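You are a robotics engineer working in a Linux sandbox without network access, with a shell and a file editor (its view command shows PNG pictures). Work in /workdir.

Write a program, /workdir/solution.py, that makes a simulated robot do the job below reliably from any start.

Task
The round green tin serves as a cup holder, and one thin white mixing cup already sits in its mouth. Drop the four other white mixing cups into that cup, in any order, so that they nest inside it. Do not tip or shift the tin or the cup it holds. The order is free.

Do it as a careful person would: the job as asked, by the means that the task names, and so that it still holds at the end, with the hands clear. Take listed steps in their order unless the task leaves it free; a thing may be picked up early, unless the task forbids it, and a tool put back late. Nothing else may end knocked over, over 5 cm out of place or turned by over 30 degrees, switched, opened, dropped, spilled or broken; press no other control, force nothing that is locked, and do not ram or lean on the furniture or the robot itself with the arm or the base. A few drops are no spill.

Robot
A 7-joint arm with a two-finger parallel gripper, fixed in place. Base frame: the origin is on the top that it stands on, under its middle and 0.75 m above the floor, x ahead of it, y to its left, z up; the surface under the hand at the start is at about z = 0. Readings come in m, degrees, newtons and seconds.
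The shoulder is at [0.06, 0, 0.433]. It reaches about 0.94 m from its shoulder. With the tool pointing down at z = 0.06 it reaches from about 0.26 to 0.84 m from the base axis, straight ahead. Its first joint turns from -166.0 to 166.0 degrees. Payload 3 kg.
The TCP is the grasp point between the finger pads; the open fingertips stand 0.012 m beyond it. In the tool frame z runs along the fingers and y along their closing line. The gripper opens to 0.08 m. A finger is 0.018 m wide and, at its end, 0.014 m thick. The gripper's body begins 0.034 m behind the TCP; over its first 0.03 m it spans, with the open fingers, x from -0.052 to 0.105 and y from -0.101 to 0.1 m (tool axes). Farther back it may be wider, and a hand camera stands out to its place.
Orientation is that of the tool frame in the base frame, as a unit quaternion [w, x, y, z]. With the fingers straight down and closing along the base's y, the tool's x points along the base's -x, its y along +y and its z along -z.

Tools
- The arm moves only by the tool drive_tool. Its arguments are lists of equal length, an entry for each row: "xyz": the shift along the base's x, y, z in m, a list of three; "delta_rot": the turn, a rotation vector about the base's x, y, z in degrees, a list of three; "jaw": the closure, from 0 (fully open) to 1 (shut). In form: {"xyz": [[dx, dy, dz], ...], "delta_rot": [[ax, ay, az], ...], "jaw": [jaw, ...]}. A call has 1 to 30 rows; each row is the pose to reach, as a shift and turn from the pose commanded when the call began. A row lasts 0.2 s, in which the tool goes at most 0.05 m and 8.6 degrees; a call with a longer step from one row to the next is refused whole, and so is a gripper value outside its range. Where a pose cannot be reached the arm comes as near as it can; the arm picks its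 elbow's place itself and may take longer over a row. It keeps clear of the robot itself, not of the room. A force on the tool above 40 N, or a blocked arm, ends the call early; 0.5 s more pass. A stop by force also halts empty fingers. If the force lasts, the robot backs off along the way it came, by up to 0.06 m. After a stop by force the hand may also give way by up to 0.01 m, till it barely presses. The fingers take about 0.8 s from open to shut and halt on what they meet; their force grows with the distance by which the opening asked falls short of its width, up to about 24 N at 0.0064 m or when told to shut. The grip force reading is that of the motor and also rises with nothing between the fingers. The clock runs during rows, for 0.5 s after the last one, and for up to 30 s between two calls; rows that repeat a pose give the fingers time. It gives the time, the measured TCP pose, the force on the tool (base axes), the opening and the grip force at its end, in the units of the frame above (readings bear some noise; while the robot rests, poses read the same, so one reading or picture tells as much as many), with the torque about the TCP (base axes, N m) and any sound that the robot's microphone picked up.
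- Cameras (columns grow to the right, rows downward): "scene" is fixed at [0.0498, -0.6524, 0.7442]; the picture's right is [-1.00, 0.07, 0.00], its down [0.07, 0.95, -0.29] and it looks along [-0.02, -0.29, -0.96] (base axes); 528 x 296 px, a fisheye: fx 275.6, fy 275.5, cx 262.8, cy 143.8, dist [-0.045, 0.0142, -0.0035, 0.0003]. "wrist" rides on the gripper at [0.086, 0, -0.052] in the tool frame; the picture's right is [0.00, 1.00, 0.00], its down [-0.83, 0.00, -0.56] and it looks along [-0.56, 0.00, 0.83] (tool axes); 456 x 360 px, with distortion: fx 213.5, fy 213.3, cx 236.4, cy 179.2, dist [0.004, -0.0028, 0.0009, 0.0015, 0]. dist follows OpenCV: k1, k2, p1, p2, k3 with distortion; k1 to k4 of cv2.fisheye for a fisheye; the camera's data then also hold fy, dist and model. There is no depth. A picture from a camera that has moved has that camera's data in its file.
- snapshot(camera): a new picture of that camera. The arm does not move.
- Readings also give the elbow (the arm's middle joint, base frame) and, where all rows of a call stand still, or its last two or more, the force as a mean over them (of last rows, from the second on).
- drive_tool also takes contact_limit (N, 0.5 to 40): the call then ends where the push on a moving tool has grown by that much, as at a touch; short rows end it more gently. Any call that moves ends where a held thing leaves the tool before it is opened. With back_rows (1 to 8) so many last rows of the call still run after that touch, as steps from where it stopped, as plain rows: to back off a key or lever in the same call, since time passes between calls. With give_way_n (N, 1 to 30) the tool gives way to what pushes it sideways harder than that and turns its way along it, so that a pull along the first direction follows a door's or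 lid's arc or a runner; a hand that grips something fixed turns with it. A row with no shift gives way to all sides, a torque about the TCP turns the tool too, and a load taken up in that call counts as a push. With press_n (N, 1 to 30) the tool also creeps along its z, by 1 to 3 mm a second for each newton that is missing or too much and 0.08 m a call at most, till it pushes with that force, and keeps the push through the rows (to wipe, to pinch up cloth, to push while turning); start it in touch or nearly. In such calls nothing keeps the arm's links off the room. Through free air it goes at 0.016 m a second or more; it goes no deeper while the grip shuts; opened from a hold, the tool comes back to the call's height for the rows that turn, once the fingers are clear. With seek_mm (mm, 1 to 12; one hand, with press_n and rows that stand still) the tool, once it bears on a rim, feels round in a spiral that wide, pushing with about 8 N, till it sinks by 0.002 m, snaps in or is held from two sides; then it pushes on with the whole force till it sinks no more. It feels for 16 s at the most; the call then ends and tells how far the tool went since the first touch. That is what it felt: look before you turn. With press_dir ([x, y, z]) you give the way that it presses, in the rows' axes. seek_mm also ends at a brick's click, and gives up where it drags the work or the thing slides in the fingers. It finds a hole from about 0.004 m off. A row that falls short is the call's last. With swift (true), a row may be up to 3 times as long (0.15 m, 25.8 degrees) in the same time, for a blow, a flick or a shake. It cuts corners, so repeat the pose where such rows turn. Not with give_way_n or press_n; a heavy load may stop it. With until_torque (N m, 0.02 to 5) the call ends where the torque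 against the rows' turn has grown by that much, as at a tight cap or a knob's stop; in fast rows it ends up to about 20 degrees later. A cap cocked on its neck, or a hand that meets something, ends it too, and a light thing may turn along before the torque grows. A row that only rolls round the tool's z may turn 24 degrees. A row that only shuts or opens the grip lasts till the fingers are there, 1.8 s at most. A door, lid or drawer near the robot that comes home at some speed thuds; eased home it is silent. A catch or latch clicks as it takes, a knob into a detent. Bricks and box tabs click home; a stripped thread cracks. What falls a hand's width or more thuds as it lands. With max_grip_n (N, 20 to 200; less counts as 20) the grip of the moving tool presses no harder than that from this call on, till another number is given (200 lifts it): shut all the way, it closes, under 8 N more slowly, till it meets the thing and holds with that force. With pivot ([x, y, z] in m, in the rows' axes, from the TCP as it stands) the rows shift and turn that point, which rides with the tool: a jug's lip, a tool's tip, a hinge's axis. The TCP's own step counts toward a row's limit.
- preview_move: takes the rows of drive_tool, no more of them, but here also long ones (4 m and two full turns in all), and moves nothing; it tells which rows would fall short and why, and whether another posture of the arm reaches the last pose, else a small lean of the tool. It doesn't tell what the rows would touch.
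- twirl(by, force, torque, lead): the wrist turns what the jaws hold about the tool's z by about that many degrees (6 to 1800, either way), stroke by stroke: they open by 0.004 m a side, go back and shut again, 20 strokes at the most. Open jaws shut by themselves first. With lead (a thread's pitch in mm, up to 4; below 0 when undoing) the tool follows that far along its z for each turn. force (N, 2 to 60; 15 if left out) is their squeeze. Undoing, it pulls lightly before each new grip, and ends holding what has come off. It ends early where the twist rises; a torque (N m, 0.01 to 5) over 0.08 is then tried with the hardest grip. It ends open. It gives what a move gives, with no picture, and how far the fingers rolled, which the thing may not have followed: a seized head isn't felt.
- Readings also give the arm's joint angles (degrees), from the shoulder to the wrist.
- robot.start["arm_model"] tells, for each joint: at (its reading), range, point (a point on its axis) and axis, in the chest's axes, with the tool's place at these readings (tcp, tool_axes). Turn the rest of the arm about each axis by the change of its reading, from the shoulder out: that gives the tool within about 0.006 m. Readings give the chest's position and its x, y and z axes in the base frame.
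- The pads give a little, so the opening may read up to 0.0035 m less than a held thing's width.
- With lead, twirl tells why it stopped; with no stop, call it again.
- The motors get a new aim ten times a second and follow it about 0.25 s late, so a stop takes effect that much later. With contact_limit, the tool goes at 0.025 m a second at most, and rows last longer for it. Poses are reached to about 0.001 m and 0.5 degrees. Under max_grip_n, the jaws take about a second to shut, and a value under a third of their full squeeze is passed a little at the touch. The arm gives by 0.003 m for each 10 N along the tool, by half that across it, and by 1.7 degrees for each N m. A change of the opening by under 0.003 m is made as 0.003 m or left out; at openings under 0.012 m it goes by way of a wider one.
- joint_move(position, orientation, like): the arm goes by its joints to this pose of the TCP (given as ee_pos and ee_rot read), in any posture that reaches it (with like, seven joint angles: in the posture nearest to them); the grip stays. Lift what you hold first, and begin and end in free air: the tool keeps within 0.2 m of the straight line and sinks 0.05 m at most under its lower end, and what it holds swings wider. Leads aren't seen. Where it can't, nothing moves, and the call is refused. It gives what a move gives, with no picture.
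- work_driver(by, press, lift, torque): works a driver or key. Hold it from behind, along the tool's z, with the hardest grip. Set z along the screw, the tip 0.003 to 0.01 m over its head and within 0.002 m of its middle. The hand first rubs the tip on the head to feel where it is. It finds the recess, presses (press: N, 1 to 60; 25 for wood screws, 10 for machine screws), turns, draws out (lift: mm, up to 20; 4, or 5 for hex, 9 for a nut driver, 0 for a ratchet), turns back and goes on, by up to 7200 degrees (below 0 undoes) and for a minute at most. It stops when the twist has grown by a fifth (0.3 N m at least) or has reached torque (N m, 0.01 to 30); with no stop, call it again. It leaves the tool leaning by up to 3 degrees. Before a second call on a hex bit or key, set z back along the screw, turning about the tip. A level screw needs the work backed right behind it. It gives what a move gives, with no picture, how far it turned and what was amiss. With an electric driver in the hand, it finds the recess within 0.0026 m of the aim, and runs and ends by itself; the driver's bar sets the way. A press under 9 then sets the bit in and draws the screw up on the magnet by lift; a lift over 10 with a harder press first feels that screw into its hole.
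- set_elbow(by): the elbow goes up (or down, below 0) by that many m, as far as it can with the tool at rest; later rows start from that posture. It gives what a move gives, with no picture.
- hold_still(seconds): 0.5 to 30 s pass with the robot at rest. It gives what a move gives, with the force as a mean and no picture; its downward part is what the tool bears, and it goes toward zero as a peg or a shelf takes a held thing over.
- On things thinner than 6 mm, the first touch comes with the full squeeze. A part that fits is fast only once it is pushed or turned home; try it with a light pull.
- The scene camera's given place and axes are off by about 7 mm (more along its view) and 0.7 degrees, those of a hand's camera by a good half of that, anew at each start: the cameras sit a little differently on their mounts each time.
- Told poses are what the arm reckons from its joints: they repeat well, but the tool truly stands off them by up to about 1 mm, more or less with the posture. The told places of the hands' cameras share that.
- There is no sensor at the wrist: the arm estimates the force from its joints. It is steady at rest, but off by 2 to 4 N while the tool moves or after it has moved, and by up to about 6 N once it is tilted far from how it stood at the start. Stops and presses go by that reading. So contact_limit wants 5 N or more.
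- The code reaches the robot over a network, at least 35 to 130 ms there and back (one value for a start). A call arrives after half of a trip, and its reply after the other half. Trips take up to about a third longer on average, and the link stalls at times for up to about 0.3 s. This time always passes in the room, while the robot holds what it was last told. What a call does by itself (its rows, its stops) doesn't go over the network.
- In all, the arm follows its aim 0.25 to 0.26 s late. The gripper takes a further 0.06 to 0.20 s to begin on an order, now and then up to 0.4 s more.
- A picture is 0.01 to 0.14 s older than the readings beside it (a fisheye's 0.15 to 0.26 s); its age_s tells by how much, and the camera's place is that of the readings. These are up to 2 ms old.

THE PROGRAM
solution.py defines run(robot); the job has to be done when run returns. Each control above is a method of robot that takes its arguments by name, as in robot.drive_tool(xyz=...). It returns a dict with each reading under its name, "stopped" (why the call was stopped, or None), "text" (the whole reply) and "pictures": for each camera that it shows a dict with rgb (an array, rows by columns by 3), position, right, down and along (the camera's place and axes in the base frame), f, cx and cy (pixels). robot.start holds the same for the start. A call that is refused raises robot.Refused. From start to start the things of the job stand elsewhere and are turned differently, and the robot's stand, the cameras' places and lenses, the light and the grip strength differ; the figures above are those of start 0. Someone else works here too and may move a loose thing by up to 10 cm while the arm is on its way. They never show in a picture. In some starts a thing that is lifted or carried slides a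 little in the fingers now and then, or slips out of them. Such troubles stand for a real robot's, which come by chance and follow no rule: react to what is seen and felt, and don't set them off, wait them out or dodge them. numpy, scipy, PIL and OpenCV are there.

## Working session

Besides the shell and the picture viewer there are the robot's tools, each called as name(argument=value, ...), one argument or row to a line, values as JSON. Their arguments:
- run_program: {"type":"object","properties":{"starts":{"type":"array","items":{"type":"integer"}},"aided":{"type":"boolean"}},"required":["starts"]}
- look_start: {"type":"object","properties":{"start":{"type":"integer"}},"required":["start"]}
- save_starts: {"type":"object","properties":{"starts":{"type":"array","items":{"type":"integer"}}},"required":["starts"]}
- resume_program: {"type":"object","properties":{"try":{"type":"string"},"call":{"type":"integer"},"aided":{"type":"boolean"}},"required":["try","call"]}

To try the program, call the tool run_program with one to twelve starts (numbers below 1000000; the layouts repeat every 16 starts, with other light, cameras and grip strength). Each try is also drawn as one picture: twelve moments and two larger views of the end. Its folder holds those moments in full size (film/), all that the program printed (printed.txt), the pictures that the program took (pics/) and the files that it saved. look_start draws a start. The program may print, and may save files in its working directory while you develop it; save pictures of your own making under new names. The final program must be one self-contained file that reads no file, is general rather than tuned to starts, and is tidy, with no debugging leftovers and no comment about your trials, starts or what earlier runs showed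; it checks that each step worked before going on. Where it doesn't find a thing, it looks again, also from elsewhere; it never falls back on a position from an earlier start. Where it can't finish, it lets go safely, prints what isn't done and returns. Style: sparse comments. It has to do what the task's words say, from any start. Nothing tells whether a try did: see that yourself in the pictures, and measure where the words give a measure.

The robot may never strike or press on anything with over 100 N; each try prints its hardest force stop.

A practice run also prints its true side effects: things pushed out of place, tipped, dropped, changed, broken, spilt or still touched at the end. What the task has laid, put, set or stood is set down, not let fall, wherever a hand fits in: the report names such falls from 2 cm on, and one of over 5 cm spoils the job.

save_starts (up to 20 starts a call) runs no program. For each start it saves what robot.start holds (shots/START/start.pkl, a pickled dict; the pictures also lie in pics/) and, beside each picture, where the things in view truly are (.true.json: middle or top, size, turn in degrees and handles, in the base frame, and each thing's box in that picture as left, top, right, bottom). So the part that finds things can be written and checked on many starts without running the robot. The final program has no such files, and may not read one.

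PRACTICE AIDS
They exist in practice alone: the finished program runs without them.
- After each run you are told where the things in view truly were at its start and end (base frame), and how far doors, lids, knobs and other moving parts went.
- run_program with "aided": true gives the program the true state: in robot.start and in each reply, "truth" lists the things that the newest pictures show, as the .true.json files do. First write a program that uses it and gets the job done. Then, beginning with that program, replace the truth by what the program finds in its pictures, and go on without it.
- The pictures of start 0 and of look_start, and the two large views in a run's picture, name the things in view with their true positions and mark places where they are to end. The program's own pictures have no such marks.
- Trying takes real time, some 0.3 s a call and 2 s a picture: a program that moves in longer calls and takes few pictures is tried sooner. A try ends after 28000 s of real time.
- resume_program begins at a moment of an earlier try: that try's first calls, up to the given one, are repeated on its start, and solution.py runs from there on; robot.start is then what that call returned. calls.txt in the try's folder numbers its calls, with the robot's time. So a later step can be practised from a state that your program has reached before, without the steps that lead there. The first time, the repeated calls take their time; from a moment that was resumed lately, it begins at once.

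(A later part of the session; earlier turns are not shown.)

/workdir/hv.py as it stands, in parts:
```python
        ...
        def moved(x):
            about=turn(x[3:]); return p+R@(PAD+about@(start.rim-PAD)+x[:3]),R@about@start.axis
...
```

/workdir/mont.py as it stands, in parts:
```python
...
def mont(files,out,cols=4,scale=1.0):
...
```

run_program(
  starts=[1000,1001,1002,1003,1004,1005,1006,1007,1008,1009,1010,1011],
)

```text
start 1000: the program ran to its end; ended at 248 s after 137 calls; force stops 0; side effects: none; picture: runs/032_start1000/film.png
truly, at the start (base frame, m): mixing cup middle [0.745, 0.01, 0.023], turned -44.0 degrees; cup top [0.45, 0.02, 0.1], turned 0.0 degrees; mixing cup middle [0.446, 0.132, 0.023], turned 0.0 degrees; mixing cup middle [0.599, 0.005, 0.023], turned -53.0 degrees; mixing cup middle [0.906, -0.036, 0.023], turned -6.0 degrees; mixing cup middle [0.45, 0.02, 0.117], turned 0.0 degrees; tea tin middle [0.45, 0.02, 0.06], turned 0.0 degrees; fume fan switch middle [0.372, 0.325, 0.143], turned to -22.0 degrees (shut -22.0, open 22.0); circuit board jig middle [0.5, 0.215, 0.007], turned 0.0 degrees; small gear middle [0.36, 0.195, 0.008], turned 0.0 degrees; fume fan rotor middle [0.37, 0.329, 0.07], turned to -0.0 degrees (shut 0.0, open 360.0); fume fan middle [0.37, 0.33, 0.065], turned 20.0 degrees; soldering iron middle [0.615, 0.266, 0.033], turned 0.0 degrees; large gear middle [0.3, 0.2, 0.008], turned 0.0 degrees; solder reel middle [0.483, 0.31, 0.013], turned 0.0 degrees
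truly, at the end (base frame, m): mixing cup middle [0.45, 0.02, 0.137], turned -73.0 degrees; cup top [0.45, 0.02, 0.1], turned 0.0 degrees; mixing cup middle [0.45, 0.02, 0.126], turned -12.0 degrees; mixing cup middle [0.45, 0.02, 0.131], turned -72.0 degrees; mixing cup middle [0.45, 0.02, 0.142], turned -44.0 degrees; mixing cup middle [0.45, 0.02, 0.118], turned 0.0 degrees; tea tin middle [0.45, 0.02, 0.06], turned 0.0 degrees; small gear middle [0.36, 0.195, 0.008], turned 0.0 degrees; large gear middle [0.3, 0.2, 0.008], turned 0.0 degrees; circuit board jig middle [0.5, 0.215, 0.007], turned 0.0 degrees; sponge middle [0.2, 0.185, 0.016]; fume fan rotor middle [0.37, 0.329, 0.07], turned to -0.0 degrees (shut 0.0, open 360.0)
truly, parts that move: fume fan switch turns from -22 (shut) to 22 (open) degrees: -22 at the start, -22 to -22 on the way, -22 at the end; fume fan rotor turns from 0 (shut) to 360 (open) degrees: -0 at the start, -0 to -0 on the way, -0 at the end; ultrasonic bath start button slides from 0 (shut) to 2 (open) mm: -0 at the start, -0 to -0 on the way, -0 at the end; tweezers leg turns from 0 (shut) to 6 (open) degrees: -0 at the start, -0 to -0 on the way, -0 at the end; servo tester dial turns from 0 (shut) to 140 (open) degrees: 0 at the start, 0 to 0 on the way, 0 at the end; servo tester switch turns from -22 (shut) to 22 (open) degrees: -22 at the start, -22 to -22 on the way, -22 at the end; charger mode switch turns from -22 (shut) to 22 (open) degrees: -22 at the start, -22 to -22 on the way, -22 at the end; charger start button slides from 0 (shut) to 2 (open) mm: -0 at the start, -0 to -0 on the way, -0 at the end
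Done: all four cups are nested in the tin's cup.

start 1001: the program ran to its end; ended at 247 s after 137 calls; force stops 0; side effects: none; picture: runs/032_start1001/film.png
truly, at the start (base frame, m): mixing cup middle [0.588, -0.039, 0.023], turned 103.0 degrees; cup top [0.45, 0.02, 0.1], turned 0.0 degrees; mixing cup middle [0.341, 0.0, 0.023], turned -124.0 degrees; mixing cup middle [0.496, 0.12, 0.023], turned -12.0 degrees; mixing cup middle [0.764, 0.083, 0.023], turned 102.0 degrees; fume fan switch middle [0.372, 0.325, 0.143], turned to -22.0 degrees (shut -22.0, open 22.0); ultrasonic bath lid middle [0.14, 0.33, 0.146], turned 0.0 degrees; shock absorber middle [0.279, 0.54, 0.583], turned 0.0 degrees; shock absorber middle [0.279, 0.575, 0.583], turned 9.0 degrees; ultrasonic bath start button middle [0.202, 0.257, 0.047], slid to -0.0 (shut 0.0, open 0.002); fume fan middle [0.37, 0.33, 0.065], turned 20.0 degrees; shock absorber middle [0.279, 0.61, 0.583], turned 18.0 degrees; parts bin middle [0.28, 0.6, 0.635], turned 0.0 degrees; mixing cup middle [0.45, 0.02, 0.117], turned 0.0 degrees; ultrasonic bath middle [0.14, 0.309, 0.065], turned 0.0 degrees; large gear middle [0.3, 0.2, 0.008], turned 0.0 degrees
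truly, at the end (base frame, m): mixing cup middle [0.45, 0.02, 0.134], turned 88.0 degrees; cup top [0.45, 0.02, 0.1], turned 0.0 degrees; mixing cup middle [0.45, 0.02, 0.142], turned -134.0 degrees; mixing cup middle [0.45, 0.02, 0.126], turned -102.0 degrees; mixing cup middle [0.45, 0.021, 0.147], turned 105.0 degrees; mixing cup middle [0.45, 0.02, 0.118], turned 0.0 degrees; tea tin middle [0.45, 0.02, 0.06], turned 0.0 degrees; small gear middle [0.36, 0.195, 0.008], turned 0.0 degrees; large gear middle [0.3, 0.2, 0.008], turned 0.0 degrees; circuit board jig middle [0.5, 0.215, 0.007], turned 0.0 degrees; sponge middle [0.2, 0.185, 0.016]; fume fan rotor middle [0.37, 0.329, 0.07], turned to -0.0 degrees (shut 0.0, open 360.0)
truly, parts that move: fume fan switch turns from -22 (shut) to 22 (open) degrees: -22 at the start, -22 to -22 on the way, -22 at the end; ultrasonic bath start button slides from 0 (shut) to 2 (open) mm: -0 at the start, -0 to -0 on the way, -0 at the end; fume fan rotor turns from 0 (shut) to 360 (open) degrees: -0 at the start, -0 to -0 on the way, -0 at the end; tweezers leg turns from 0 (shut) to 6 (open) degrees: -0 at the start, -0 to -0 on the way, -0 at the end; charger mode switch turns from -22 (shut) to 22 (open) degrees: -22 at the start, -22 to -22 on the way, -22 at the end; charger start button slides from 0 (shut) to 2 (open) mm: -0 at the start, -0 to -0 on the way, -0 at the end; servo tester dial turns from 0 (shut) to 140 (open) degrees: 0 at the start, 0 to 0 on the way, 0 at the end; second tool chest drawer slides from 0 (shut) to 375 (open) mm: 0 at the start, 0 to 0 on the way, 0 at the end
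Done: all four cups are nested in the tin's cup.

start 1002: the program ran to its end; ended at 231 s after 127 calls; force stops 0; side effects: none; picture: runs/032_start1002/film.png
truly, at the start (base frame, m): mixing cup middle [0.777, 0.066, 0.023], turned -116.0 degrees; cup top [0.45, 0.02, 0.1], turned 0.0 degrees; mixing cup middle [0.218, 0.077, 0.023], turned -101.0 degrees; mixing cup middle [0.584, 0.087, 0.023], turned -140.0 degrees; mixing cup middle [0.92, 0.12, 0.023], turned 42.0 degrees; fume fan switch middle [0.372, 0.325, 0.143], turned to -22.0 degrees (shut -22.0, open 22.0); ultrasonic bath lid middle [0.14, 0.33, 0.146], turned 0.0 degrees; fume fan rotor middle [0.37, 0.329, 0.07], turned to -0.0 degrees (shut 0.0, open 360.0); fume fan middle [0.37, 0.33, 0.065], turned 20.0 degrees; spray can middle [0.52, 0.56, 0.661], turned 0.0 degrees; soldering heat dial middle [0.502, 0.434, 0.075], turned to 0.0 degrees (shut 0.0, open 140.0); ultrasonic bath start button middle [0.202, 0.257, 0.047], slid to -0.0 (shut 0.0, open 0.002); shock absorber middle [0.451, 0.681, 0.213], turned 90.0 degrees; top left parts cabinet drawer middle [0.471, 0.691, 0.233], slid to 0.0 (shut 0.0, open 0.125); ultrasonic bath middle [0.14, 0.309, 0.065], turned 0.0 degrees; shock absorber middle [0.491, 0.681, 0.213], turned 90.0 degrees
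truly, at the end (base frame, m): mixing cup middle [0.45, 0.02, 0.14], turned -174.0 degrees; cup top [0.45, 0.02, 0.1], turned 0.0 degrees; mixing cup middle [0.45, 0.021, 0.131], turned 78.0 degrees; mixing cup middle [0.45, 0.02, 0.123], turned -180.0 degrees; mixing cup middle [0.45, 0.02, 0.147], turned 88.0 degrees; mixing cup middle [0.45, 0.02, 0.118], turned 0.0 degrees; tea tin middle [0.45, 0.02, 0.06], turned 0.0 degrees; small gear middle [0.36, 0.195, 0.008], turned 0.0 degrees; large gear middle [0.3, 0.2, 0.008], turned 0.0 degrees; circuit board jig middle [0.5, 0.215, 0.007], turned 0.0 degrees; sponge middle [0.2, 0.185, 0.016]; fume fan rotor middle [0.37, 0.329, 0.07], turned to -0.0 degrees (shut 0.0, open 360.0)
truly, parts that move: fume fan switch turns from -22 (shut) to 22 (open) degrees: -22 at the start, -22 to -22 on the way, -22 at the end; fume fan rotor turns from 0 (shut) to 360 (open) degrees: -0 at the start, -0 to -0 on the way, -0 at the end; soldering heat dial turns from 0 (shut) to 140 (open) degrees: 0 at the start, 0 to 0 on the way, 0 at the end; ultrasonic bath start button slides from 0 (shut) to 2 (open) mm: -0 at the start, -0 to -0 on the way, -0 at the end; top left parts cabinet drawer slides from 0 (shut) to 125 (open) mm: 0 at the start, 0 to 0 on the way, 0 at the end; tweezers leg turns from 0 (shut) to 6 (open) degrees: -0 at the start, -0 to -0 on the way, -0 at the end; servo tester dial turns from 0 (shut) to 140 (open) degrees: 0 at the start, 0 to 0 on the way, 0 at the end; servo tester switch turns from -22 (shut) to 22 (open) degrees: -22 at the start, -22 to -22 on the way, -22 at the end
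Done: all four cups are nested in the tin's cup.

start 1003: the program ran to its end; ended at 210 s after 122 calls; force stops 0; side effects: none; picture: runs/032_start1003/film.png
truly, at the start (base frame, m): mixing cup middle [0.562, -0.057, 0.023], turned 125.0 degrees; cup top [0.45, 0.02, 0.1], turned 0.0 degrees; mixing cup middle [0.234, 0.031, 0.023], turned -82.0 degrees; mixing cup middle [0.587, 0.078, 0.023], turned 12.0 degrees; mixing cup middle [0.745, 0.109, 0.023], turned -32.0 degrees; fume fan switch middle [0.372, 0.325, 0.143], turned to -22.0 degrees (shut -22.0, open 22.0); fume fan rotor middle [0.37, 0.329, 0.07], turned to -0.0 degrees (shut 0.0, open 360.0); fume fan middle [0.37, 0.33, 0.065], turned 20.0 degrees; spray can middle [0.52, 0.56, 0.661], turned 0.0 degrees; soldering heat dial middle [0.502, 0.434, 0.075], turned to 0.0 degrees (shut 0.0, open 140.0); soldering station switch middle [0.548, 0.427, 0.077], turned to -22.0 degrees (shut -22.0, open 22.0); shock absorber middle [0.451, 0.681, 0.213], turned 90.0 degrees; top left parts cabinet drawer middle [0.471, 0.691, 0.233], slid to 0.0 (shut 0.0, open 0.125); shock absorber middle [0.491, 0.681, 0.213], turned 90.0 degrees; spray can middle [0.6, 0.56, 0.661], turned 20.0 degrees; solder reel middle [0.483, 0.31, 0.013], turned 0.0 degrees
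truly, at the end (base frame, m): mixing cup middle [0.45, 0.02, 0.123], turned 117.0 degrees; cup top [0.45, 0.02, 0.1], turned 0.0 degrees; mixing cup middle [0.45, 0.02, 0.134], turned -118.0 degrees; mixing cup middle [0.45, 0.02, 0.129], turned -30.0 degrees; mixing cup middle [0.45, 0.02, 0.14], turned -29.0 degrees; mixing cup middle [0.45, 0.02, 0.118], turned 0.0 degrees; tea tin middle [0.45, 0.02, 0.06], turned 0.0 degrees; fume fan switch middle [0.372, 0.325, 0.143], turned to -22.0 degrees (shut -22.0, open 22.0); small gear middle [0.36, 0.195, 0.008], turned 0.0 degrees; large gear middle [0.3, 0.2, 0.008], turned 0.0 degrees; circuit board jig middle [0.5, 0.215, 0.007], turned 0.0 degrees; sponge middle [0.2, 0.185, 0.016]; fume fan rotor middle [0.37, 0.329, 0.07], turned to -0.0 degrees (shut 0.0, open 360.0)
truly, parts that move: fume fan switch turns from -22 (shut) to 22 (open) degrees: -22 at the start, -22 to -22 on the way, -22 at the end; fume fan rotor turns from 0 (shut) to 360 (open) degrees: -0 at the start, -0 to -0 on the way, -0 at the end; soldering heat dial turns from 0 (shut) to 140 (open) degrees: 0 at the start, 0 to 0 on the way, 0 at the end; soldering station switch turns from -22 (shut) to 22 (open) degrees: -22 at the start, -22 to -22 on the way, -22 at the end; top left parts cabinet drawer slides from 0 (shut) to 125 (open) mm: 0 at the start, 0 to 0 on the way, 0 at the end; ultrasonic bath start button slides from 0 (shut) to 2 (open) mm: -0 at the start, -0 to -0 on the way, -0 at the end; tweezers leg turns from 0 (shut) to 6 (open) degrees: -0 at the start, -0 to -0 on the way, -0 at the end; servo tester dial turns from 0 (shut) to 140 (open) degrees: 0 at the start, 0 to 0 on the way, 0 at the end
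Done: all four cups are nested in the tin's cup.

start 1004: the program ran to its end; ended at 221 s after 122 calls; force stops 0; side effects: none; picture: runs/032_start1004/film.png
truly, at the start (base frame, m): mixing cup middle [0.583, -0.053, 0.023], turned 73.0 degrees; cup top [0.45, 0.02, 0.1], turned 0.0 degrees; mixing cup middle [0.322, -0.069, 0.023], turned -178.0 degrees; mixing cup middle [0.584, 0.112, 0.023], turned 74.0 degrees; mixing cup middle [0.776, 0.098, 0.023], turned 180.0 degrees; mixing cup middle [0.45, 0.02, 0.117], turned 0.0 degrees; tea tin middle [0.45, 0.02, 0.06], turned 0.0 degrees
truly, at the end (base frame, m): mixing cup middle [0.45, 0.02, 0.133], turned 58.0 degrees; cup top [0.45, 0.02, 0.1], turned 0.0 degrees; mixing cup middle [0.45, 0.02, 0.126], turned 139.0 degrees; mixing cup middle [0.45, 0.02, 0.142], turned 16.0 degrees; mixing cup middle [0.45, 0.02, 0.15], turned -180.0 degrees; mixing cup middle [0.45, 0.02, 0.118], turned 0.0 degrees; tea tin middle [0.45, 0.02, 0.06], turned 0.0 degrees; small gear middle [0.36, 0.195, 0.008], turned 0.0 degrees; large gear middle [0.3, 0.2, 0.008], turned 0.0 degrees; circuit board jig middle [0.5, 0.215, 0.007], turned 0.0 degrees; sponge middle [0.2, 0.185, 0.016]; fume fan rotor middle [0.37, 0.329, 0.07], turned to -0.0 degrees (shut 0.0, open 360.0)
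truly, parts that move: fume fan rotor turns from 0 (shut) to 360 (open) degrees: -0 at the start, -0 to -0 on the way, -0 at the end; fume fan switch turns from -22 (shut) to 22 (open) degrees: -22 at the start, -22 to -22 on the way, -22 at the end; ultrasonic bath start button slides from 0 (shut) to 2 (open) mm: -0 at the start, -0 to -0 on the way, -0 at the end; tweezers leg turns from 0 (shut) to 6 (open) degrees: -0 at the start, -0 to -0 on the way, -0 at the end; servo tester dial turns from 0 (shut) to 140 (open) degrees: 0 at the start, 0 to 0 on the way, 0 at the end; servo tester switch turns from -22 (shut) to 22 (open) degrees: -22 at the start, -22 to -22 on the way, -22 at the end; charger mode switch turns from -22 (shut) to 22 (open) degrees: -22 at the start, -22 to -22 on the way, -22 at the end; charger start button slides from 0 (shut) to 2 (open) mm: -0 at the start, -0 to -0 on the way, -0 at the end
Done: all four cups are nested in the tin's cup.

start 1005: the program ran to its end; ended at 223 s after 121 calls; force stops 0; side effects: none; picture: runs/032_start1005/film.png
truly, at the start (base frame, m): mixing cup middle [0.328, -0.419, 0.023], turned -161.0 degrees; cup top [0.297, -0.269, 0.1], turned -45.0 degrees; mixing cup middle [0.112, -0.201, 0.023], turned 148.0 degrees; mixing cup middle [0.457, -0.377, 0.023], turned -150.0 degrees; mixing cup middle [0.695, -0.532, 0.023], turned 1.0 degrees; mixing cup middle [0.297, -0.269, 0.117], turned -45.0 degrees; tea tin middle [0.297, -0.269, 0.06], turned -45.0 degrees
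truly, at the end (base frame, m): mixing cup middle [0.297, -0.269, 0.125], turned -97.0 degrees; cup top [0.297, -0.269, 0.1], turned -45.0 degrees; mixing cup middle [0.297, -0.269, 0.131], turned 145.0 degrees; mixing cup middle [0.297, -0.269, 0.138], turned -164.0 degrees; mixing cup middle [0.298, -0.269, 0.146], turned -1.0 degrees; mixing cup middle [0.297, -0.269, 0.118], turned -45.0 degrees; tea tin middle [0.297, -0.269, 0.06], turned -45.0 degrees; small gear middle [0.357, -0.081, 0.008], turned -45.0 degrees; circuit board jig middle [0.47, -0.166, 0.007], turned -45.0 degrees; large gear middle [0.318, -0.035, 0.008], turned -45.0 degrees
truly, parts that move: fume fan rotor turns from 0 (shut) to 360 (open) degrees: -0 at the start, -0 to -0 on the way, -0 at the end; fume fan switch turns from -22 (shut) to 22 (open) degrees: -22 at the start, -22 to -22 on the way, -22 at the end; ultrasonic bath start button slides from 0 (shut) to 2 (open) mm: -0 at the start, -0 to -0 on the way, -0 at the end; tweezers leg turns from 0 (shut) to 6 (open) degrees: -0 at the start, -0 to -0 on the way, -0 at the end; charger mode switch turns from -22 (shut) to 22 (open) degrees: -22 at the start, -22 to -22 on the way, -22 at the end; servo tester dial turns from 0 (shut) to 140 (open) degrees: 0 at the start, 0 to 0 on the way, 0 at the end; charger start button slides from 0 (shut) to 2 (open) mm: -0 at the start, -0 to -0 on the way, -0 at the end; servo tester switch turns from -22 (shut) to 22 (open) degrees: -22 at the start, -22 to -22 on the way, -22 at the end
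Done: all four cups are nested in the tin's cup.

start 1006: the program ran to its end; ended at 266 s after 148 calls; force stops 0; side effects: none; picture: runs/032_start1006/film.png
truly, at the start (base frame, m): mixing cup middle [0.07, -0.681, 0.023], turned 118.0 degrees; cup top [0.02, -0.45, 0.1], turned -90.0 degrees; mixing cup middle [0.082, -0.201, 0.023], turned 71.0 degrees; mixing cup middle [0.068, -0.558, 0.023], turned -15.0 degrees; mixing cup middle [0.112, -0.863, 0.023], turned -70.0 degrees; mixing cup middle [0.02, -0.45, 0.117], turned -90.0 degrees; tea tin middle [0.02, -0.45, 0.06], turned -90.0 degrees; fume fan switch middle [0.325, -0.372, 0.143], turned to -22.0 degrees (shut -22.0, open 22.0); small gear middle [0.195, -0.36, 0.008], turned -90.0 degrees
truly, at the end (base frame, m): mixing cup middle [0.02, -0.449, 0.129], turned 91.0 degrees; cup top [0.02, -0.45, 0.1], turned -90.0 degrees; mixing cup middle [0.02, -0.45, 0.137], turned -18.0 degrees; mixing cup middle [0.02, -0.45, 0.123], turned -58.0 degrees; mixing cup middle [0.02, -0.45, 0.144], turned -28.0 degrees; mixing cup middle [0.02, -0.45, 0.118], turned -90.0 degrees; tea tin middle [0.02, -0.45, 0.06], turned -90.0 degrees; small gear middle [0.195, -0.36, 0.008], turned -90.0 degrees; large gear middle [0.2, -0.3, 0.008], turned -90.0 degrees; sponge middle [0.185, -0.2, 0.016]; ultrasonic bath start button middle [0.257, -0.202, 0.047], slid to -0.0 (shut 0.0, open 0.002); fume fan rotor middle [0.329, -0.37, 0.07], turned to -0.0 degrees (shut 0.0, open 360.0); ultrasonic bath lid middle [0.33, -0.14, 0.146], turned -90.0 degrees; circuit board jig middle [0.215, -0.5, 0.007], turned -90.0 degrees
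truly, parts that move: fume fan switch turns from -22 (shut) to 22 (open) degrees: -22 at the start, -22 to -22 on the way, -22 at the end; ultrasonic bath start button slides from 0 (shut) to 2 (open) mm: -0 at the start, -0 to -0 on the way, -0 at the end; fume fan rotor turns from 0 (shut) to 360 (open) degrees: -0 at the start, -0 to -0 on the way, -0 at the end; tweezers leg turns from 0 (shut) to 6 (open) degrees: -0 at the start, -0 to -0 on the way, -0 at the end; charger mode switch turns from -22 (shut) to 22 (open) degrees: -22 at the start, -22 to -22 on the way, -22 at the end; charger start button slides from 0 (shut) to 2 (open) mm: -0 at the start, -0 to -0 on the way, -0 at the end; servo tester dial turns from 0 (shut) to 140 (open) degrees: 0 at the start, 0 to 0 on the way, 0 at the end; charger current dial turns from 0 (shut) to 100 (open) degrees: 0 at the start, 0 to 0 on the way, 0 at the end
Done: all four cups are nested in the tin's cup.

start 1007: the program ran to its end; ended at 244 s after 138 calls; force stops 0; side effects: none; picture: runs/032_start1007/film.png
truly, at the start (base frame, m): mixing cup middle [0.48, 0.4, 0.023], turned 9.0 degrees; cup top [0.304, 0.332, 0.1], turned 45.0 degrees; mixing cup middle [0.236, 0.206, 0.023], turned 155.0 degrees; mixing cup middle [0.383, 0.489, 0.023], turned -73.0 degrees; mixing cup middle [0.596, 0.694, 0.023], turned -131.0 degrees; mixing cup middle [0.304, 0.332, 0.117], turned 45.0 degrees; tea tin middle [0.304, 0.332, 0.06], turned 45.0 degrees
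truly, at the end (base frame, m): mixing cup middle [0.305, 0.332, 0.135], turned 9.0 degrees; cup top [0.304, 0.332, 0.1], turned 45.0 degrees; mixing cup middle [0.304, 0.332, 0.123], turned 164.0 degrees; mixing cup middle [0.304, 0.332, 0.13], turned -112.0 degrees; mixing cup middle [0.305, 0.332, 0.14], turned 98.0 degrees; mixing cup middle [0.304, 0.332, 0.118], turned 45.0 degrees; tea tin middle [0.304, 0.332, 0.06], turned 45.0 degrees; fume fan switch middle [0.033, 0.493, 0.143], turned to -22.0 degrees (shut -22.0, open 22.0); small gear middle [0.117, 0.392, 0.008], turned 45.0 degrees; large gear middle [0.071, 0.354, 0.008], turned 45.0 degrees; sponge middle [0.011, 0.272, 0.016]; circuit board jig middle [0.202, 0.506, 0.007], turned 45.0 degrees
truly, parts that move: fume fan switch turns from -22 (shut) to 22 (open) degrees: -22 at the start, -22 to -22 on the way, -22 at the end; fume fan rotor turns from 0 (shut) to 360 (open) degrees: -0 at the start, -0 to -0 on the way, -0 at the end; ultrasonic bath start button slides from 0 (shut) to 2 (open) mm: -0 at the start, -0 to -0 on the way, -0 at the end; tweezers leg turns from 0 (shut) to 6 (open) degrees: -0 at the start, -0 to -0 on the way, -0 at the end; servo tester dial turns from 0 (shut) to 140 (open) degrees: 0 at the start, 0 to 0 on the way, 0 at the end; servo tester switch turns from -22 (shut) to 22 (open) degrees: -22 at the start, -22 to -22 on the way, -22 at the end; charger mode switch turns from -22 (shut) to 22 (open) degrees: -22 at the start, -22 to -22 on the way, -22 at the end; charger start button slides from 0 (shut) to 2 (open) mm: -0 at the start, -0 to -0 on the way, -0 at the end
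Done: all four cups are nested in the tin's cup.

start 1008: the program ran to its end; ended at 211 s after 121 calls; force stops 0; side effects: none; picture: runs/032_start1008/film.png
truly, at the start (base frame, m): mixing cup middle [0.125, -0.485, 0.023], turned -83.0 degrees; cup top [0.02, -0.45, 0.1], turned -90.0 degrees; mixing cup middle [0.042, -0.214, 0.023], turned -168.0 degrees; mixing cup middle [0.07, -0.644, 0.023], turned 56.0 degrees; mixing cup middle [0.086, -0.798, 0.023], turned -86.0 degrees; mixing cup middle [0.02, -0.45, 0.117], turned -90.0 degrees; tea tin middle [0.02, -0.45, 0.06], turned -90.0 degrees
truly, at the end (base frame, m): mixing cup middle [0.02, -0.45, 0.126], turned -141.0 degrees; cup top [0.02, -0.45, 0.1], turned -90.0 degrees; mixing cup middle [0.019, -0.45, 0.136], turned 159.0 degrees; mixing cup middle [0.02, -0.45, 0.131], turned 39.0 degrees; mixing cup middle [0.019, -0.45, 0.142], turned -142.0 degrees; mixing cup middle [0.02, -0.45, 0.118], turned -90.0 degrees; tea tin middle [0.02, -0.45, 0.06], turned -90.0 degrees; small gear middle [0.195, -0.36, 0.008], turned -90.0 degrees; large gear middle [0.2, -0.3, 0.008], turned -90.0 degrees; sponge middle [0.185, -0.2, 0.016]; ultrasonic bath start button middle [0.257, -0.202, 0.047], slid to -0.0 (shut 0.0, open 0.002); fume fan rotor middle [0.329, -0.37, 0.07], turned to -0.0 degrees (shut 0.0, open 360.0); ultrasonic bath lid middle [0.33, -0.14, 0.146], turned -90.0 degrees; circuit board jig middle [0.215, -0.5, 0.007], turned -90.0 degrees; fume fan middle [0.33, -0.37, 0.065], turned -70.0 degrees
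truly, parts that move: fume fan rotor turns from 0 (shut) to 360 (open) degrees: -0 at the start, -0 to -0 on the way, -0 at the end; ultrasonic bath start button slides from 0 (shut) to 2 (open) mm: -0 at the start, -0 to -0 on the way, -0 at the end; fume fan switch turns from -22 (shut) to 22 (open) degrees: -22 at the start, -22 to -22 on the way, -22 at the end; servo tester dial turns from 0 (shut) to 140 (open) degrees: 0 at the start, 0 to 0 on the way, 0 at the end; charger current dial turns from 0 (shut) to 100 (open) degrees: 0 at the start, 0 to 0 on the way, 0 at the end; servo tester switch turns from -22 (shut) to 22 (open) degrees: -22 at the start, -22 to -22 on the way, -22 at the end; tweezers leg turns from 0 (shut) to 6 (open) degrees: -0 at the start, -0 to -0 on the way, -0 at the end; charger mode switch turns from -22 (shut) to 22 (open) degrees: -22 at the start, -22 to -22 on the way, -22 at the end
Done: all four cups are nested in the tin's cup.

start 1009: the program ran to its end; ended at 238 s after 136 calls; force stops 0; side effects: none; picture: runs/032_start1009/film.png
truly, at the start (base frame, m): mixing cup middle [0.578, -0.043, 0.023], turned 114.0 degrees; cup top [0.45, 0.02, 0.1], turned 0.0 degrees; mixing cup middle [0.242, -0.052, 0.023], turned -152.0 degrees; mixing cup middle [0.694, 0.112, 0.023], turned -37.0 degrees; mixing cup middle [0.868, 0.041, 0.023], turned -177.0 degrees; mixing cup middle [0.45, 0.02, 0.117], turned 0.0 degrees; tea tin middle [0.45, 0.02, 0.06], turned 0.0 degrees; circuit board jig middle [0.5, 0.215, 0.007], turned 0.0 degrees; small gear middle [0.36, 0.195, 0.008], turned 0.0 degrees; fume fan rotor middle [0.37, 0.329, 0.07], turned to -0.0 degrees (shut 0.0, open 360.0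); large gear middle [0.3, 0.2, 0.008], turned 0.0 degrees; soldering iron middle [0.615, 0.266, 0.033], turned 0.0 degrees; fume fan middle [0.37, 0.33, 0.065], turned 20.0 degrees; solder reel middle [0.483, 0.31, 0.013], turned 0.0 degrees; soldering iron rest middle [0.615, 0.285, 0.021], turned -180.0 degrees
truly, at the end (base frame, m): mixing cup middle [0.45, 0.02, 0.126], turned 107.0 degrees; cup top [0.45, 0.02, 0.1], turned 0.0 degrees; mixing cup middle [0.45, 0.02, 0.134], turned -180.0 degrees; mixing cup middle [0.45, 0.02, 0.14], turned -63.0 degrees; mixing cup middle [0.45, 0.02, 0.145], turned -124.0 degrees; mixing cup middle [0.45, 0.02, 0.118], turned 0.0 degrees; tea tin middle [0.45, 0.02, 0.06], turned 0.0 degrees; small gear middle [0.36, 0.195, 0.008], turned 0.0 degrees; large gear middle [0.3, 0.2, 0.008], turned 0.0 degrees; circuit board jig middle [0.5, 0.215, 0.007], turned 0.0 degrees; sponge middle [0.2, 0.185, 0.016]; fume fan rotor middle [0.37, 0.329, 0.07], turned to -0.0 degrees (shut 0.0, open 360.0)
truly, parts that move: fume fan rotor turns from 0 (shut) to 360 (open) degrees: -0 at the start, -0 to -0 on the way, -0 at the end; ultrasonic bath start button slides from 0 (shut) to 2 (open) mm: -0 at the start, -0 to -0 on the way, -0 at the end; fume fan switch turns from -22 (shut) to 22 (open) degrees: -22 at the start, -22 to -22 on the way, -22 at the end; tweezers leg turns from 0 (shut) to 6 (open) degrees: -0 at the start, -0 to -0 on the way, -0 at the end; servo tester dial turns from 0 (shut) to 140 (open) degrees: 0 at the start, 0 to 0 on the way, 0 at the end; servo tester switch turns from -22 (shut) to 22 (open) degrees: -22 at the start, -22 to -22 on the way, -22 at the end; charger mode switch turns from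 -22 (shut) to 22 (open) degrees: -22 at the start, -22 to -22 on the way, -22 at the end; charger start button slides from 0 (shut) to 2 (open) mm: -0 at the start, -0 to -0 on the way, -0 at the end
Done: all four cups are nested in the tin's cup.

start 1010: the program ran to its end; ended at 251 s after 142 calls; force stops 0; side effects: none; picture: runs/032_start1010/film.png
truly, at the start (base frame, m): mixing cup middle [0.594, -0.063, 0.023], turned -114.0 degrees; cup top [0.45, 0.02, 0.1], turned 0.0 degrees; mixing cup middle [0.261, -0.06, 0.023], turned 94.0 degrees; mixing cup middle [0.688, 0.113, 0.023], turned -26.0 degrees; mixing cup middle [0.821, 0.049, 0.023], turned -34.0 degrees; mixing cup middle [0.45, 0.02, 0.117], turned 0.0 degrees; tea tin middle [0.45, 0.02, 0.06], turned 0.0 degrees
truly, at the end (base frame, m): mixing cup middle [0.45, 0.02, 0.123], turned -124.0 degrees; cup top [0.45, 0.02, 0.1], turned 0.0 degrees; mixing cup middle [0.45, 0.02, 0.132], turned 101.0 degrees; mixing cup middle [0.45, 0.02, 0.137], turned -51.0 degrees; mixing cup middle [0.45, 0.02, 0.142], turned -22.0 degrees; mixing cup middle [0.45, 0.02, 0.118], turned 0.0 degrees; tea tin middle [0.45, 0.02, 0.06], turned 0.0 degrees; fume fan switch middle [0.372, 0.325, 0.143], turned to -22.0 degrees (shut -22.0, open 22.0); small gear middle [0.36, 0.195, 0.008], turned 0.0 degrees; large gear middle [0.3, 0.2, 0.008], turned 0.0 degrees; circuit board jig middle [0.5, 0.215, 0.007], turned 0.0 degrees; sponge middle [0.2, 0.185, 0.016]; fume fan rotor middle [0.37, 0.329, 0.07], turned to -0.0 degrees (shut 0.0, open 360.0)
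truly, parts that move: fume fan switch turns from -22 (shut) to 22 (open) degrees: -22 at the start, -22 to -22 on the way, -22 at the end; fume fan rotor turns from 0 (shut) to 360 (open) degrees: -0 at the start, -0 to -0 on the way, -0 at the end; ultrasonic bath start button slides from 0 (shut) to 2 (open) mm: -0 at the start, -0 to -0 on the way, -0 at the end; tweezers leg turns from 0 (shut) to 6 (open) degrees: -0 at the start, -0 to -0 on the way, -0 at the end; servo tester dial turns from 0 (shut) to 140 (open) degrees: 0 at the start, 0 to 0 on the way, 0 at the end; servo tester switch turns from -22 (shut) to 22 (open) degrees: -22 at the start, -22 to -22 on the way, -22 at the end; charger mode switch turns from -22 (shut) to 22 (open) degrees: -22 at the start, -22 to -22 on the way, -22 at the end; charger start button slides from 0 (shut) to 2 (open) mm: -0 at the start, -0 to -0 on the way, -0 at the end
Done: all four cups are nested in the tin's cup.

start 1011: the program ran to its end; ended at 218 s after 122 calls; force stops 0; side effects: none; picture: runs/032_start1011/film.png
truly, at the start (base frame, m): mixing cup middle [0.319, -0.404, 0.023], turned -169.0 degrees; cup top [0.297, -0.269, 0.1], turned -45.0 degrees; mixing cup middle [0.119, -0.167, 0.023], turned 40.0 degrees; mixing cup middle [0.472, -0.343, 0.023], turned -144.0 degrees; mixing cup middle [0.473, -0.517, 0.023], turned 107.0 degrees; mixing cup middle [0.297, -0.269, 0.117], turned -45.0 degrees
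truly, at the end (base frame, m): mixing cup middle [0.297, -0.268, 0.123], turned -165.0 degrees; cup top [0.297, -0.269, 0.1], turned -45.0 degrees; mixing cup middle [0.298, -0.268, 0.137], turned 3.0 degrees; mixing cup middle [0.297, -0.268, 0.131], turned -148.0 degrees; mixing cup middle [0.298, -0.268, 0.142], turned 90.0 degrees; mixing cup middle [0.297, -0.269, 0.118], turned -45.0 degrees; tea tin middle [0.297, -0.269, 0.06], turned -45.0 degrees; small gear middle [0.357, -0.081, 0.008], turned -45.0 degrees; circuit board jig middle [0.47, -0.166, 0.007], turned -45.0 degrees; large gear middle [0.318, -0.035, 0.008], turned -45.0 degrees
truly, parts that move: fume fan rotor turns from 0 (shut) to 360 (open) degrees: -0 at the start, -0 to -0 on the way, -0 at the end; fume fan switch turns from -22 (shut) to 22 (open) degrees: -22 at the start, -22 to -22 on the way, -22 at the end; ultrasonic bath start button slides from 0 (shut) to 2 (open) mm: -0 at the start, -0 to -0 on the way, -0 at the end; tweezers leg turns from 0 (shut) to 6 (open) degrees: -0 at the start, -0 to -0 on the way, -0 at the end; charger mode switch turns from -22 (shut) to 22 (open) degrees: -22 at the start, -22 to -22 on the way, -22 at the end; servo tester dial turns from 0 (shut) to 140 (open) degrees: 0 at the start, 0 to 0 on the way, 0 at the end; charger start button slides from 0 (shut) to 2 (open) mm: -0 at the start, -0 to -0 on the way, -0 at the end; servo tester switch turns from -22 (shut) to 22 (open) degrees: -22 at the start, -22 to -22 on the way, -22 at the end
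Done: all four cups are nested in the tin's cup.
```

View /workdir/runs/032_start1006/film.png

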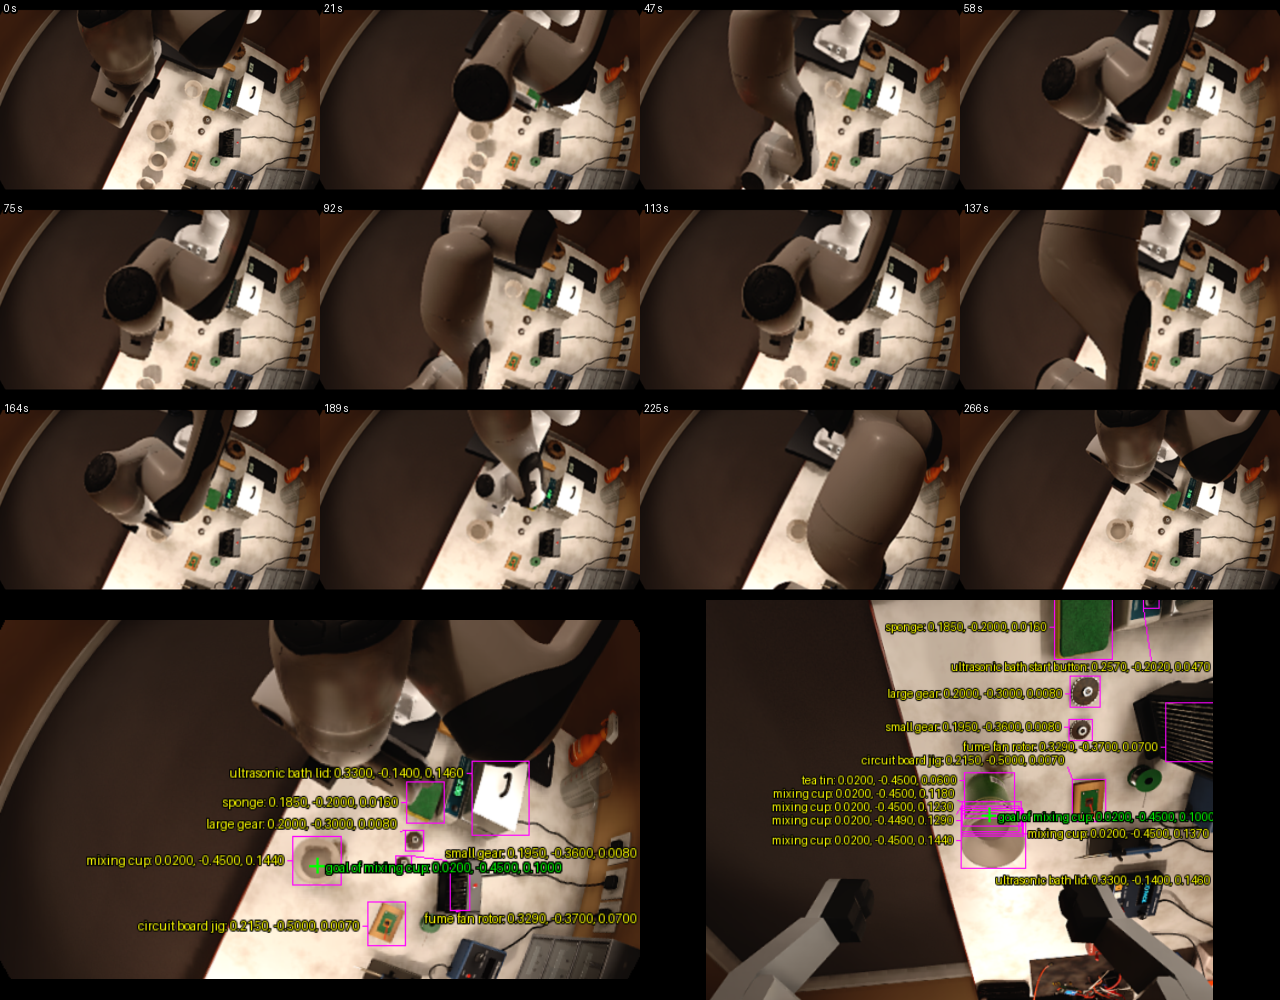

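```bash
cd /workdir && ls runs/032_start1006 && ls runs/032_start1006/pics | head -5 && ls runs/032_start1006/pics | wc -l && cut -c1-170 runs/032_start1006/calls.txt | head -60; cat runs/032_start1006/printed.txt; cat mont.py
```

```text
calls.txt
film
film.png
pics
printed.txt
solution.py
000_scene.json
000_scene.png
000_wrist.json
000_wrist.png
002_wrist.json
92
1 4.4 s drive_tool
2 4.5 s snapshot
3 8.1 s drive_tool
4 8.2 s snapshot
5 11.7 s drive_tool
6 11.8 s snapshot
7 16.4 s drive_tool
8 16.4 s snapshot
9 21.5 s drive_tool
10 21.5 s snapshot
11 23.4 s drive_tool
12 23.4 s snapshot
13 25.5 s drive_tool
14 25.6 s snapshot
15 32.6 s drive_tool
16 38.6 s preview_move
17 41.2 s drive_tool
18 42.8 s drive_tool
19 42.9 s snapshot
20 46.7 s drive_tool
21 46.8 s snapshot
22 48.3 s drive_tool
23 50.3 s drive_tool
24 51.5 s drive_tool
25 52.7 s drive_tool
26 52.8 s snapshot
27 55.7 s drive_tool
28 58.5 s drive_tool
29 58.5 s snapshot
30 60.1 s drive_tool
31 60.2 s snapshot
32 61.9 s drive_tool
33 64.0 s drive_tool
34 65.2 s drive_tool
35 66.3 s drive_tool
36 67.5 s drive_tool
37 68.9 s drive_tool
38 69.0 s snapshot
39 73.2 s drive_tool
40 73.3 s snapshot
41 75.1 s drive_tool
42 81.0 s preview_move
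43 85.0 s drive_tool
44 86.6 s drive_tool
45 86.7 s snapshot
46 90.5 s drive_tool
47 90.6 s snapshot
48 92.1 s drive_tool
49 94.1 s drive_tool
50 95.3 s drive_tool
51 96.5 s drive_tool
52 96.6 s snapshot
53 99.6 s drive_tool
54 102.8 s drive_tool
55 102.9 s snapshot
56 107.1 s drive_tool
57 108.5 s drive_tool
58 108.5 s snapshot
59 112.8 s drive_tool
60 112.9 s snapshot
Done: all four cups are nested in the tin's cup.
import sys,glob,cv2,numpy as np
def mont(files,out,cols=4,scale=1.0):
    im=[]
    for f in files:
        a=cv2.imread(f) if isinstance(f,str) else f
        a=cv2.resize(a,(int(456*scale),int(360*scale)),interpolation=cv2.INTER_AREA if scale<1 else cv2.INTER_CUBIC)
        if isinstance(f,str): cv2.putText(a,f.split('/')[-1][:3],(3,14),0,0.5,(0,255,255),1)
        im.append(a)
    while len(im)%cols: im.append(im[0]*0)
    cv2.imwrite(out,np.vstack([np.hstack(im[i:i+cols]) for i in range(0,len(im),cols)]))
if __name__=='__main__':
    fs=sorted(glob.glob(sys.argv[1]+'/pics/*wrist.png'))
    a,b=(int(sys.argv[2]),int(sys.argv[3])) if len(sys.argv)>3 else (0,99)
    mont(fs[a:b],'v/m.png',4,float(sys.argv[4]) if len(sys.argv)>4 else 1)
```

```bash
cd /workdir && cat > seq.py <<'E'
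import sys,glob,json,cv2,numpy as np
from mont import mont
for d in sys.argv[1:]:
    fs=sorted(glob.glob(d+'/pics/*wrist.png'))
    calls=[l.split() for l in open(d+'/calls.txt')]
    s=''.join({'drive_tool':'d','snapshot':'S','preview_move':'P','joint_move':'J'}.get(c[3],'?') for c in calls if len(c)>3)
    print(d[-4:],len(fs),s)
    mont(fs[4:],'v/m%s.png'%d[-4:],9,0.42)
E
python seq.py runs/032_start10*
```

```text
1000 41 dSdSdSdSdSdSdSdPddSdSdddSdSdSdPddSdSddddSddSdSddddddSdSdPddSdSddddSddSdSddddddSdSdPddSdSddddSddSdSddddddSdSdJdPddSdSddddSddSdSddddddSdSdd
1001 42 dSdSdSdSdSdSdSdSdPddSdSdddSdSdSdPddSdSddddSddSdSddddddSdSdPddSdSddddSddSdSddddddSdSdPddSdSddddSddSdSddddddSdSdPddSdSddddSddSdSddddddSdSdd
1002 37 dSdSdSdSdSdSdSdSdPddSdSddddSddSdSddddddSdSdPddSdSddddSddddSdSddddddSdSdJdPddSdSddddSddSdSddddddSdSdPdddSdSddddSddSdSddddddSdSdd
1003 37 dSdSdSdSdSdSdSdSdPddSdSddddSddSdSddddddSdSdPddSdSddddSddSdSddddddSdSdPddSdSddddSddSdSddddddSdSdPddSdSddddSddSdSddddddSdSdd
1004 36 dSdSdSdSdSdSdSdPddSdSddddSddSdSddddddSdSdPddSdSddddSddSdSddddddSdSdPddSdSddddSddSdSddddddSdSdJdPddSdSddddSddSdSddddddSdSdd
1005 36 dSdSdSdSdSdSdSdPddSdSddddSddSdSddddddSdSdPddSdSddddSddSdSddddddSdSdPddSdSddddSddSdSddddddSdSdPdddSdSddddSddSdSddddddSdSdd
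1006 45 dSdSdSdSdSdSdSdPddSdSddddSddSdSddddddSdSdPddSdSddddSddSddSdSddSdSdSdPddSdSddddSddSdSddddddSdSdPddSdSddddSddSdSddddddSdSdPdddSdSddddSddSdSddddddSdSdd
1007 41 dSdSdSdSdSdSdSdPddSdSdddSdSdSdPddSdSddddSddSdSddddddSdSdJdPddSdSddddSddSdSddddddSdSdPddSdSddddSddSdSddddddSdSdPPddSdSddddSddSdSddddddSdSdd
1008 36 ddSdSdSdSdSdSdSdPddSdSddddSddSdSddddddSdSdPddSdSddddSddSdSddddddSdSdPddSdSddddSddSdSddddddSdSdPddSdSddddSddSdSddddddSdSdd
1009 41 dSdSdSdSdSdSdSdPddSdSddddSddSdSddddddSdSdPddSdSdddSdSdSdPddSdSddddSddSdSddddddSdSdPddSdSddddSddSdSddddddSdSdPdddSdSddddSddSdSddddddSdSdd
1010 43 dSdSdSdSdSdSdJdSdSdSdPddSdSddddSddSdSddddddSdSdPddSdSddddSddSdSddddddSdSdPddSdSdddSdSdSdPddSdSddddSddSdSddddddSdSdPdddSdSddddSddSdSddddddSdSdd
1011 37 dSdSdSdSdSdSdSdSdPddSdSddddSddSdSddddddSdSdPddSdSddddSddSdSddddddSdSdPddSdSddddSddSdSddddddSdSdPddSdSddddSddSdSddddddSdSdd
```

View /workdir/v/m1006.png

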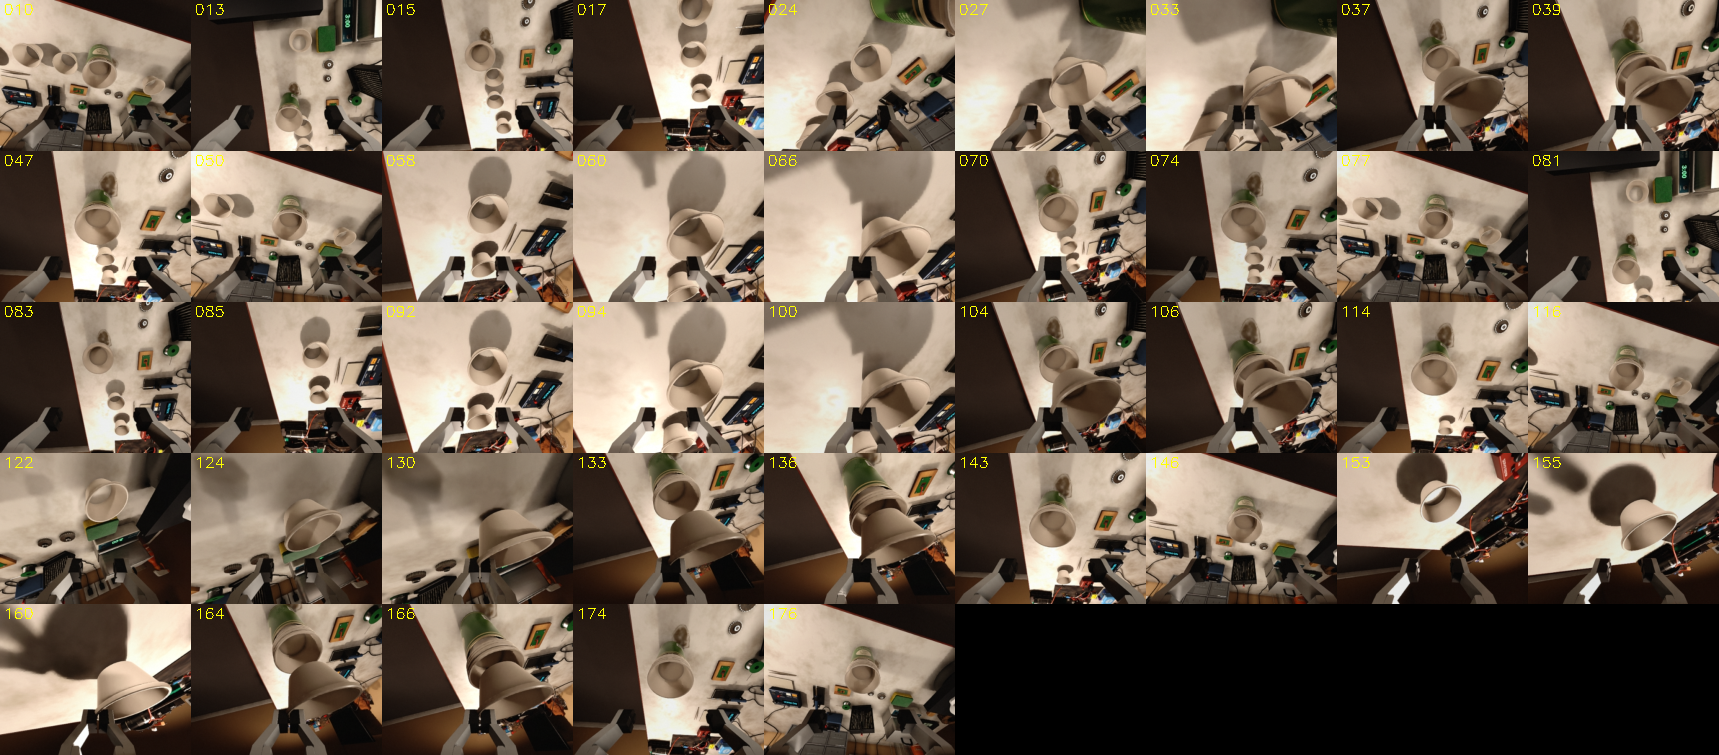

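```bash
cd /workdir && python - <<'E'
import glob
from mont import mont
sel=[]
for s,idx in ((1000,(7,8)),(1001,(8,9)),(1007,(7,8)),(1009,(14,15)),(1010,(23,24))):
    fs=sorted(glob.glob(f'runs/032_start{s}/pics/*wrist.png'))[1:]
    a,b=idx
    sel+= [fs[a],fs[b],fs[b+4],fs[b+5]]
    print(s,[f[-13:] for f in sel[-4:]])
mont(sel,'v/moved.png',4,0.6)
E
```

```text
1000 ['024_wrist.png', '027_wrist.png', '044_wrist.png', '047_wrist.png']
1001 ['026_wrist.png', '029_wrist.png', '046_wrist.png', '048_wrist.png']
1007 ['024_wrist.png', '027_wrist.png', '043_wrist.png', '046_wrist.png']
1009 ['057_wrist.png', '059_wrist.png', '076_wrist.png', '079_wrist.png']
1010 ['096_wrist.png', '099_wrist.png', '115_wrist.png', '117_wrist.png']
```

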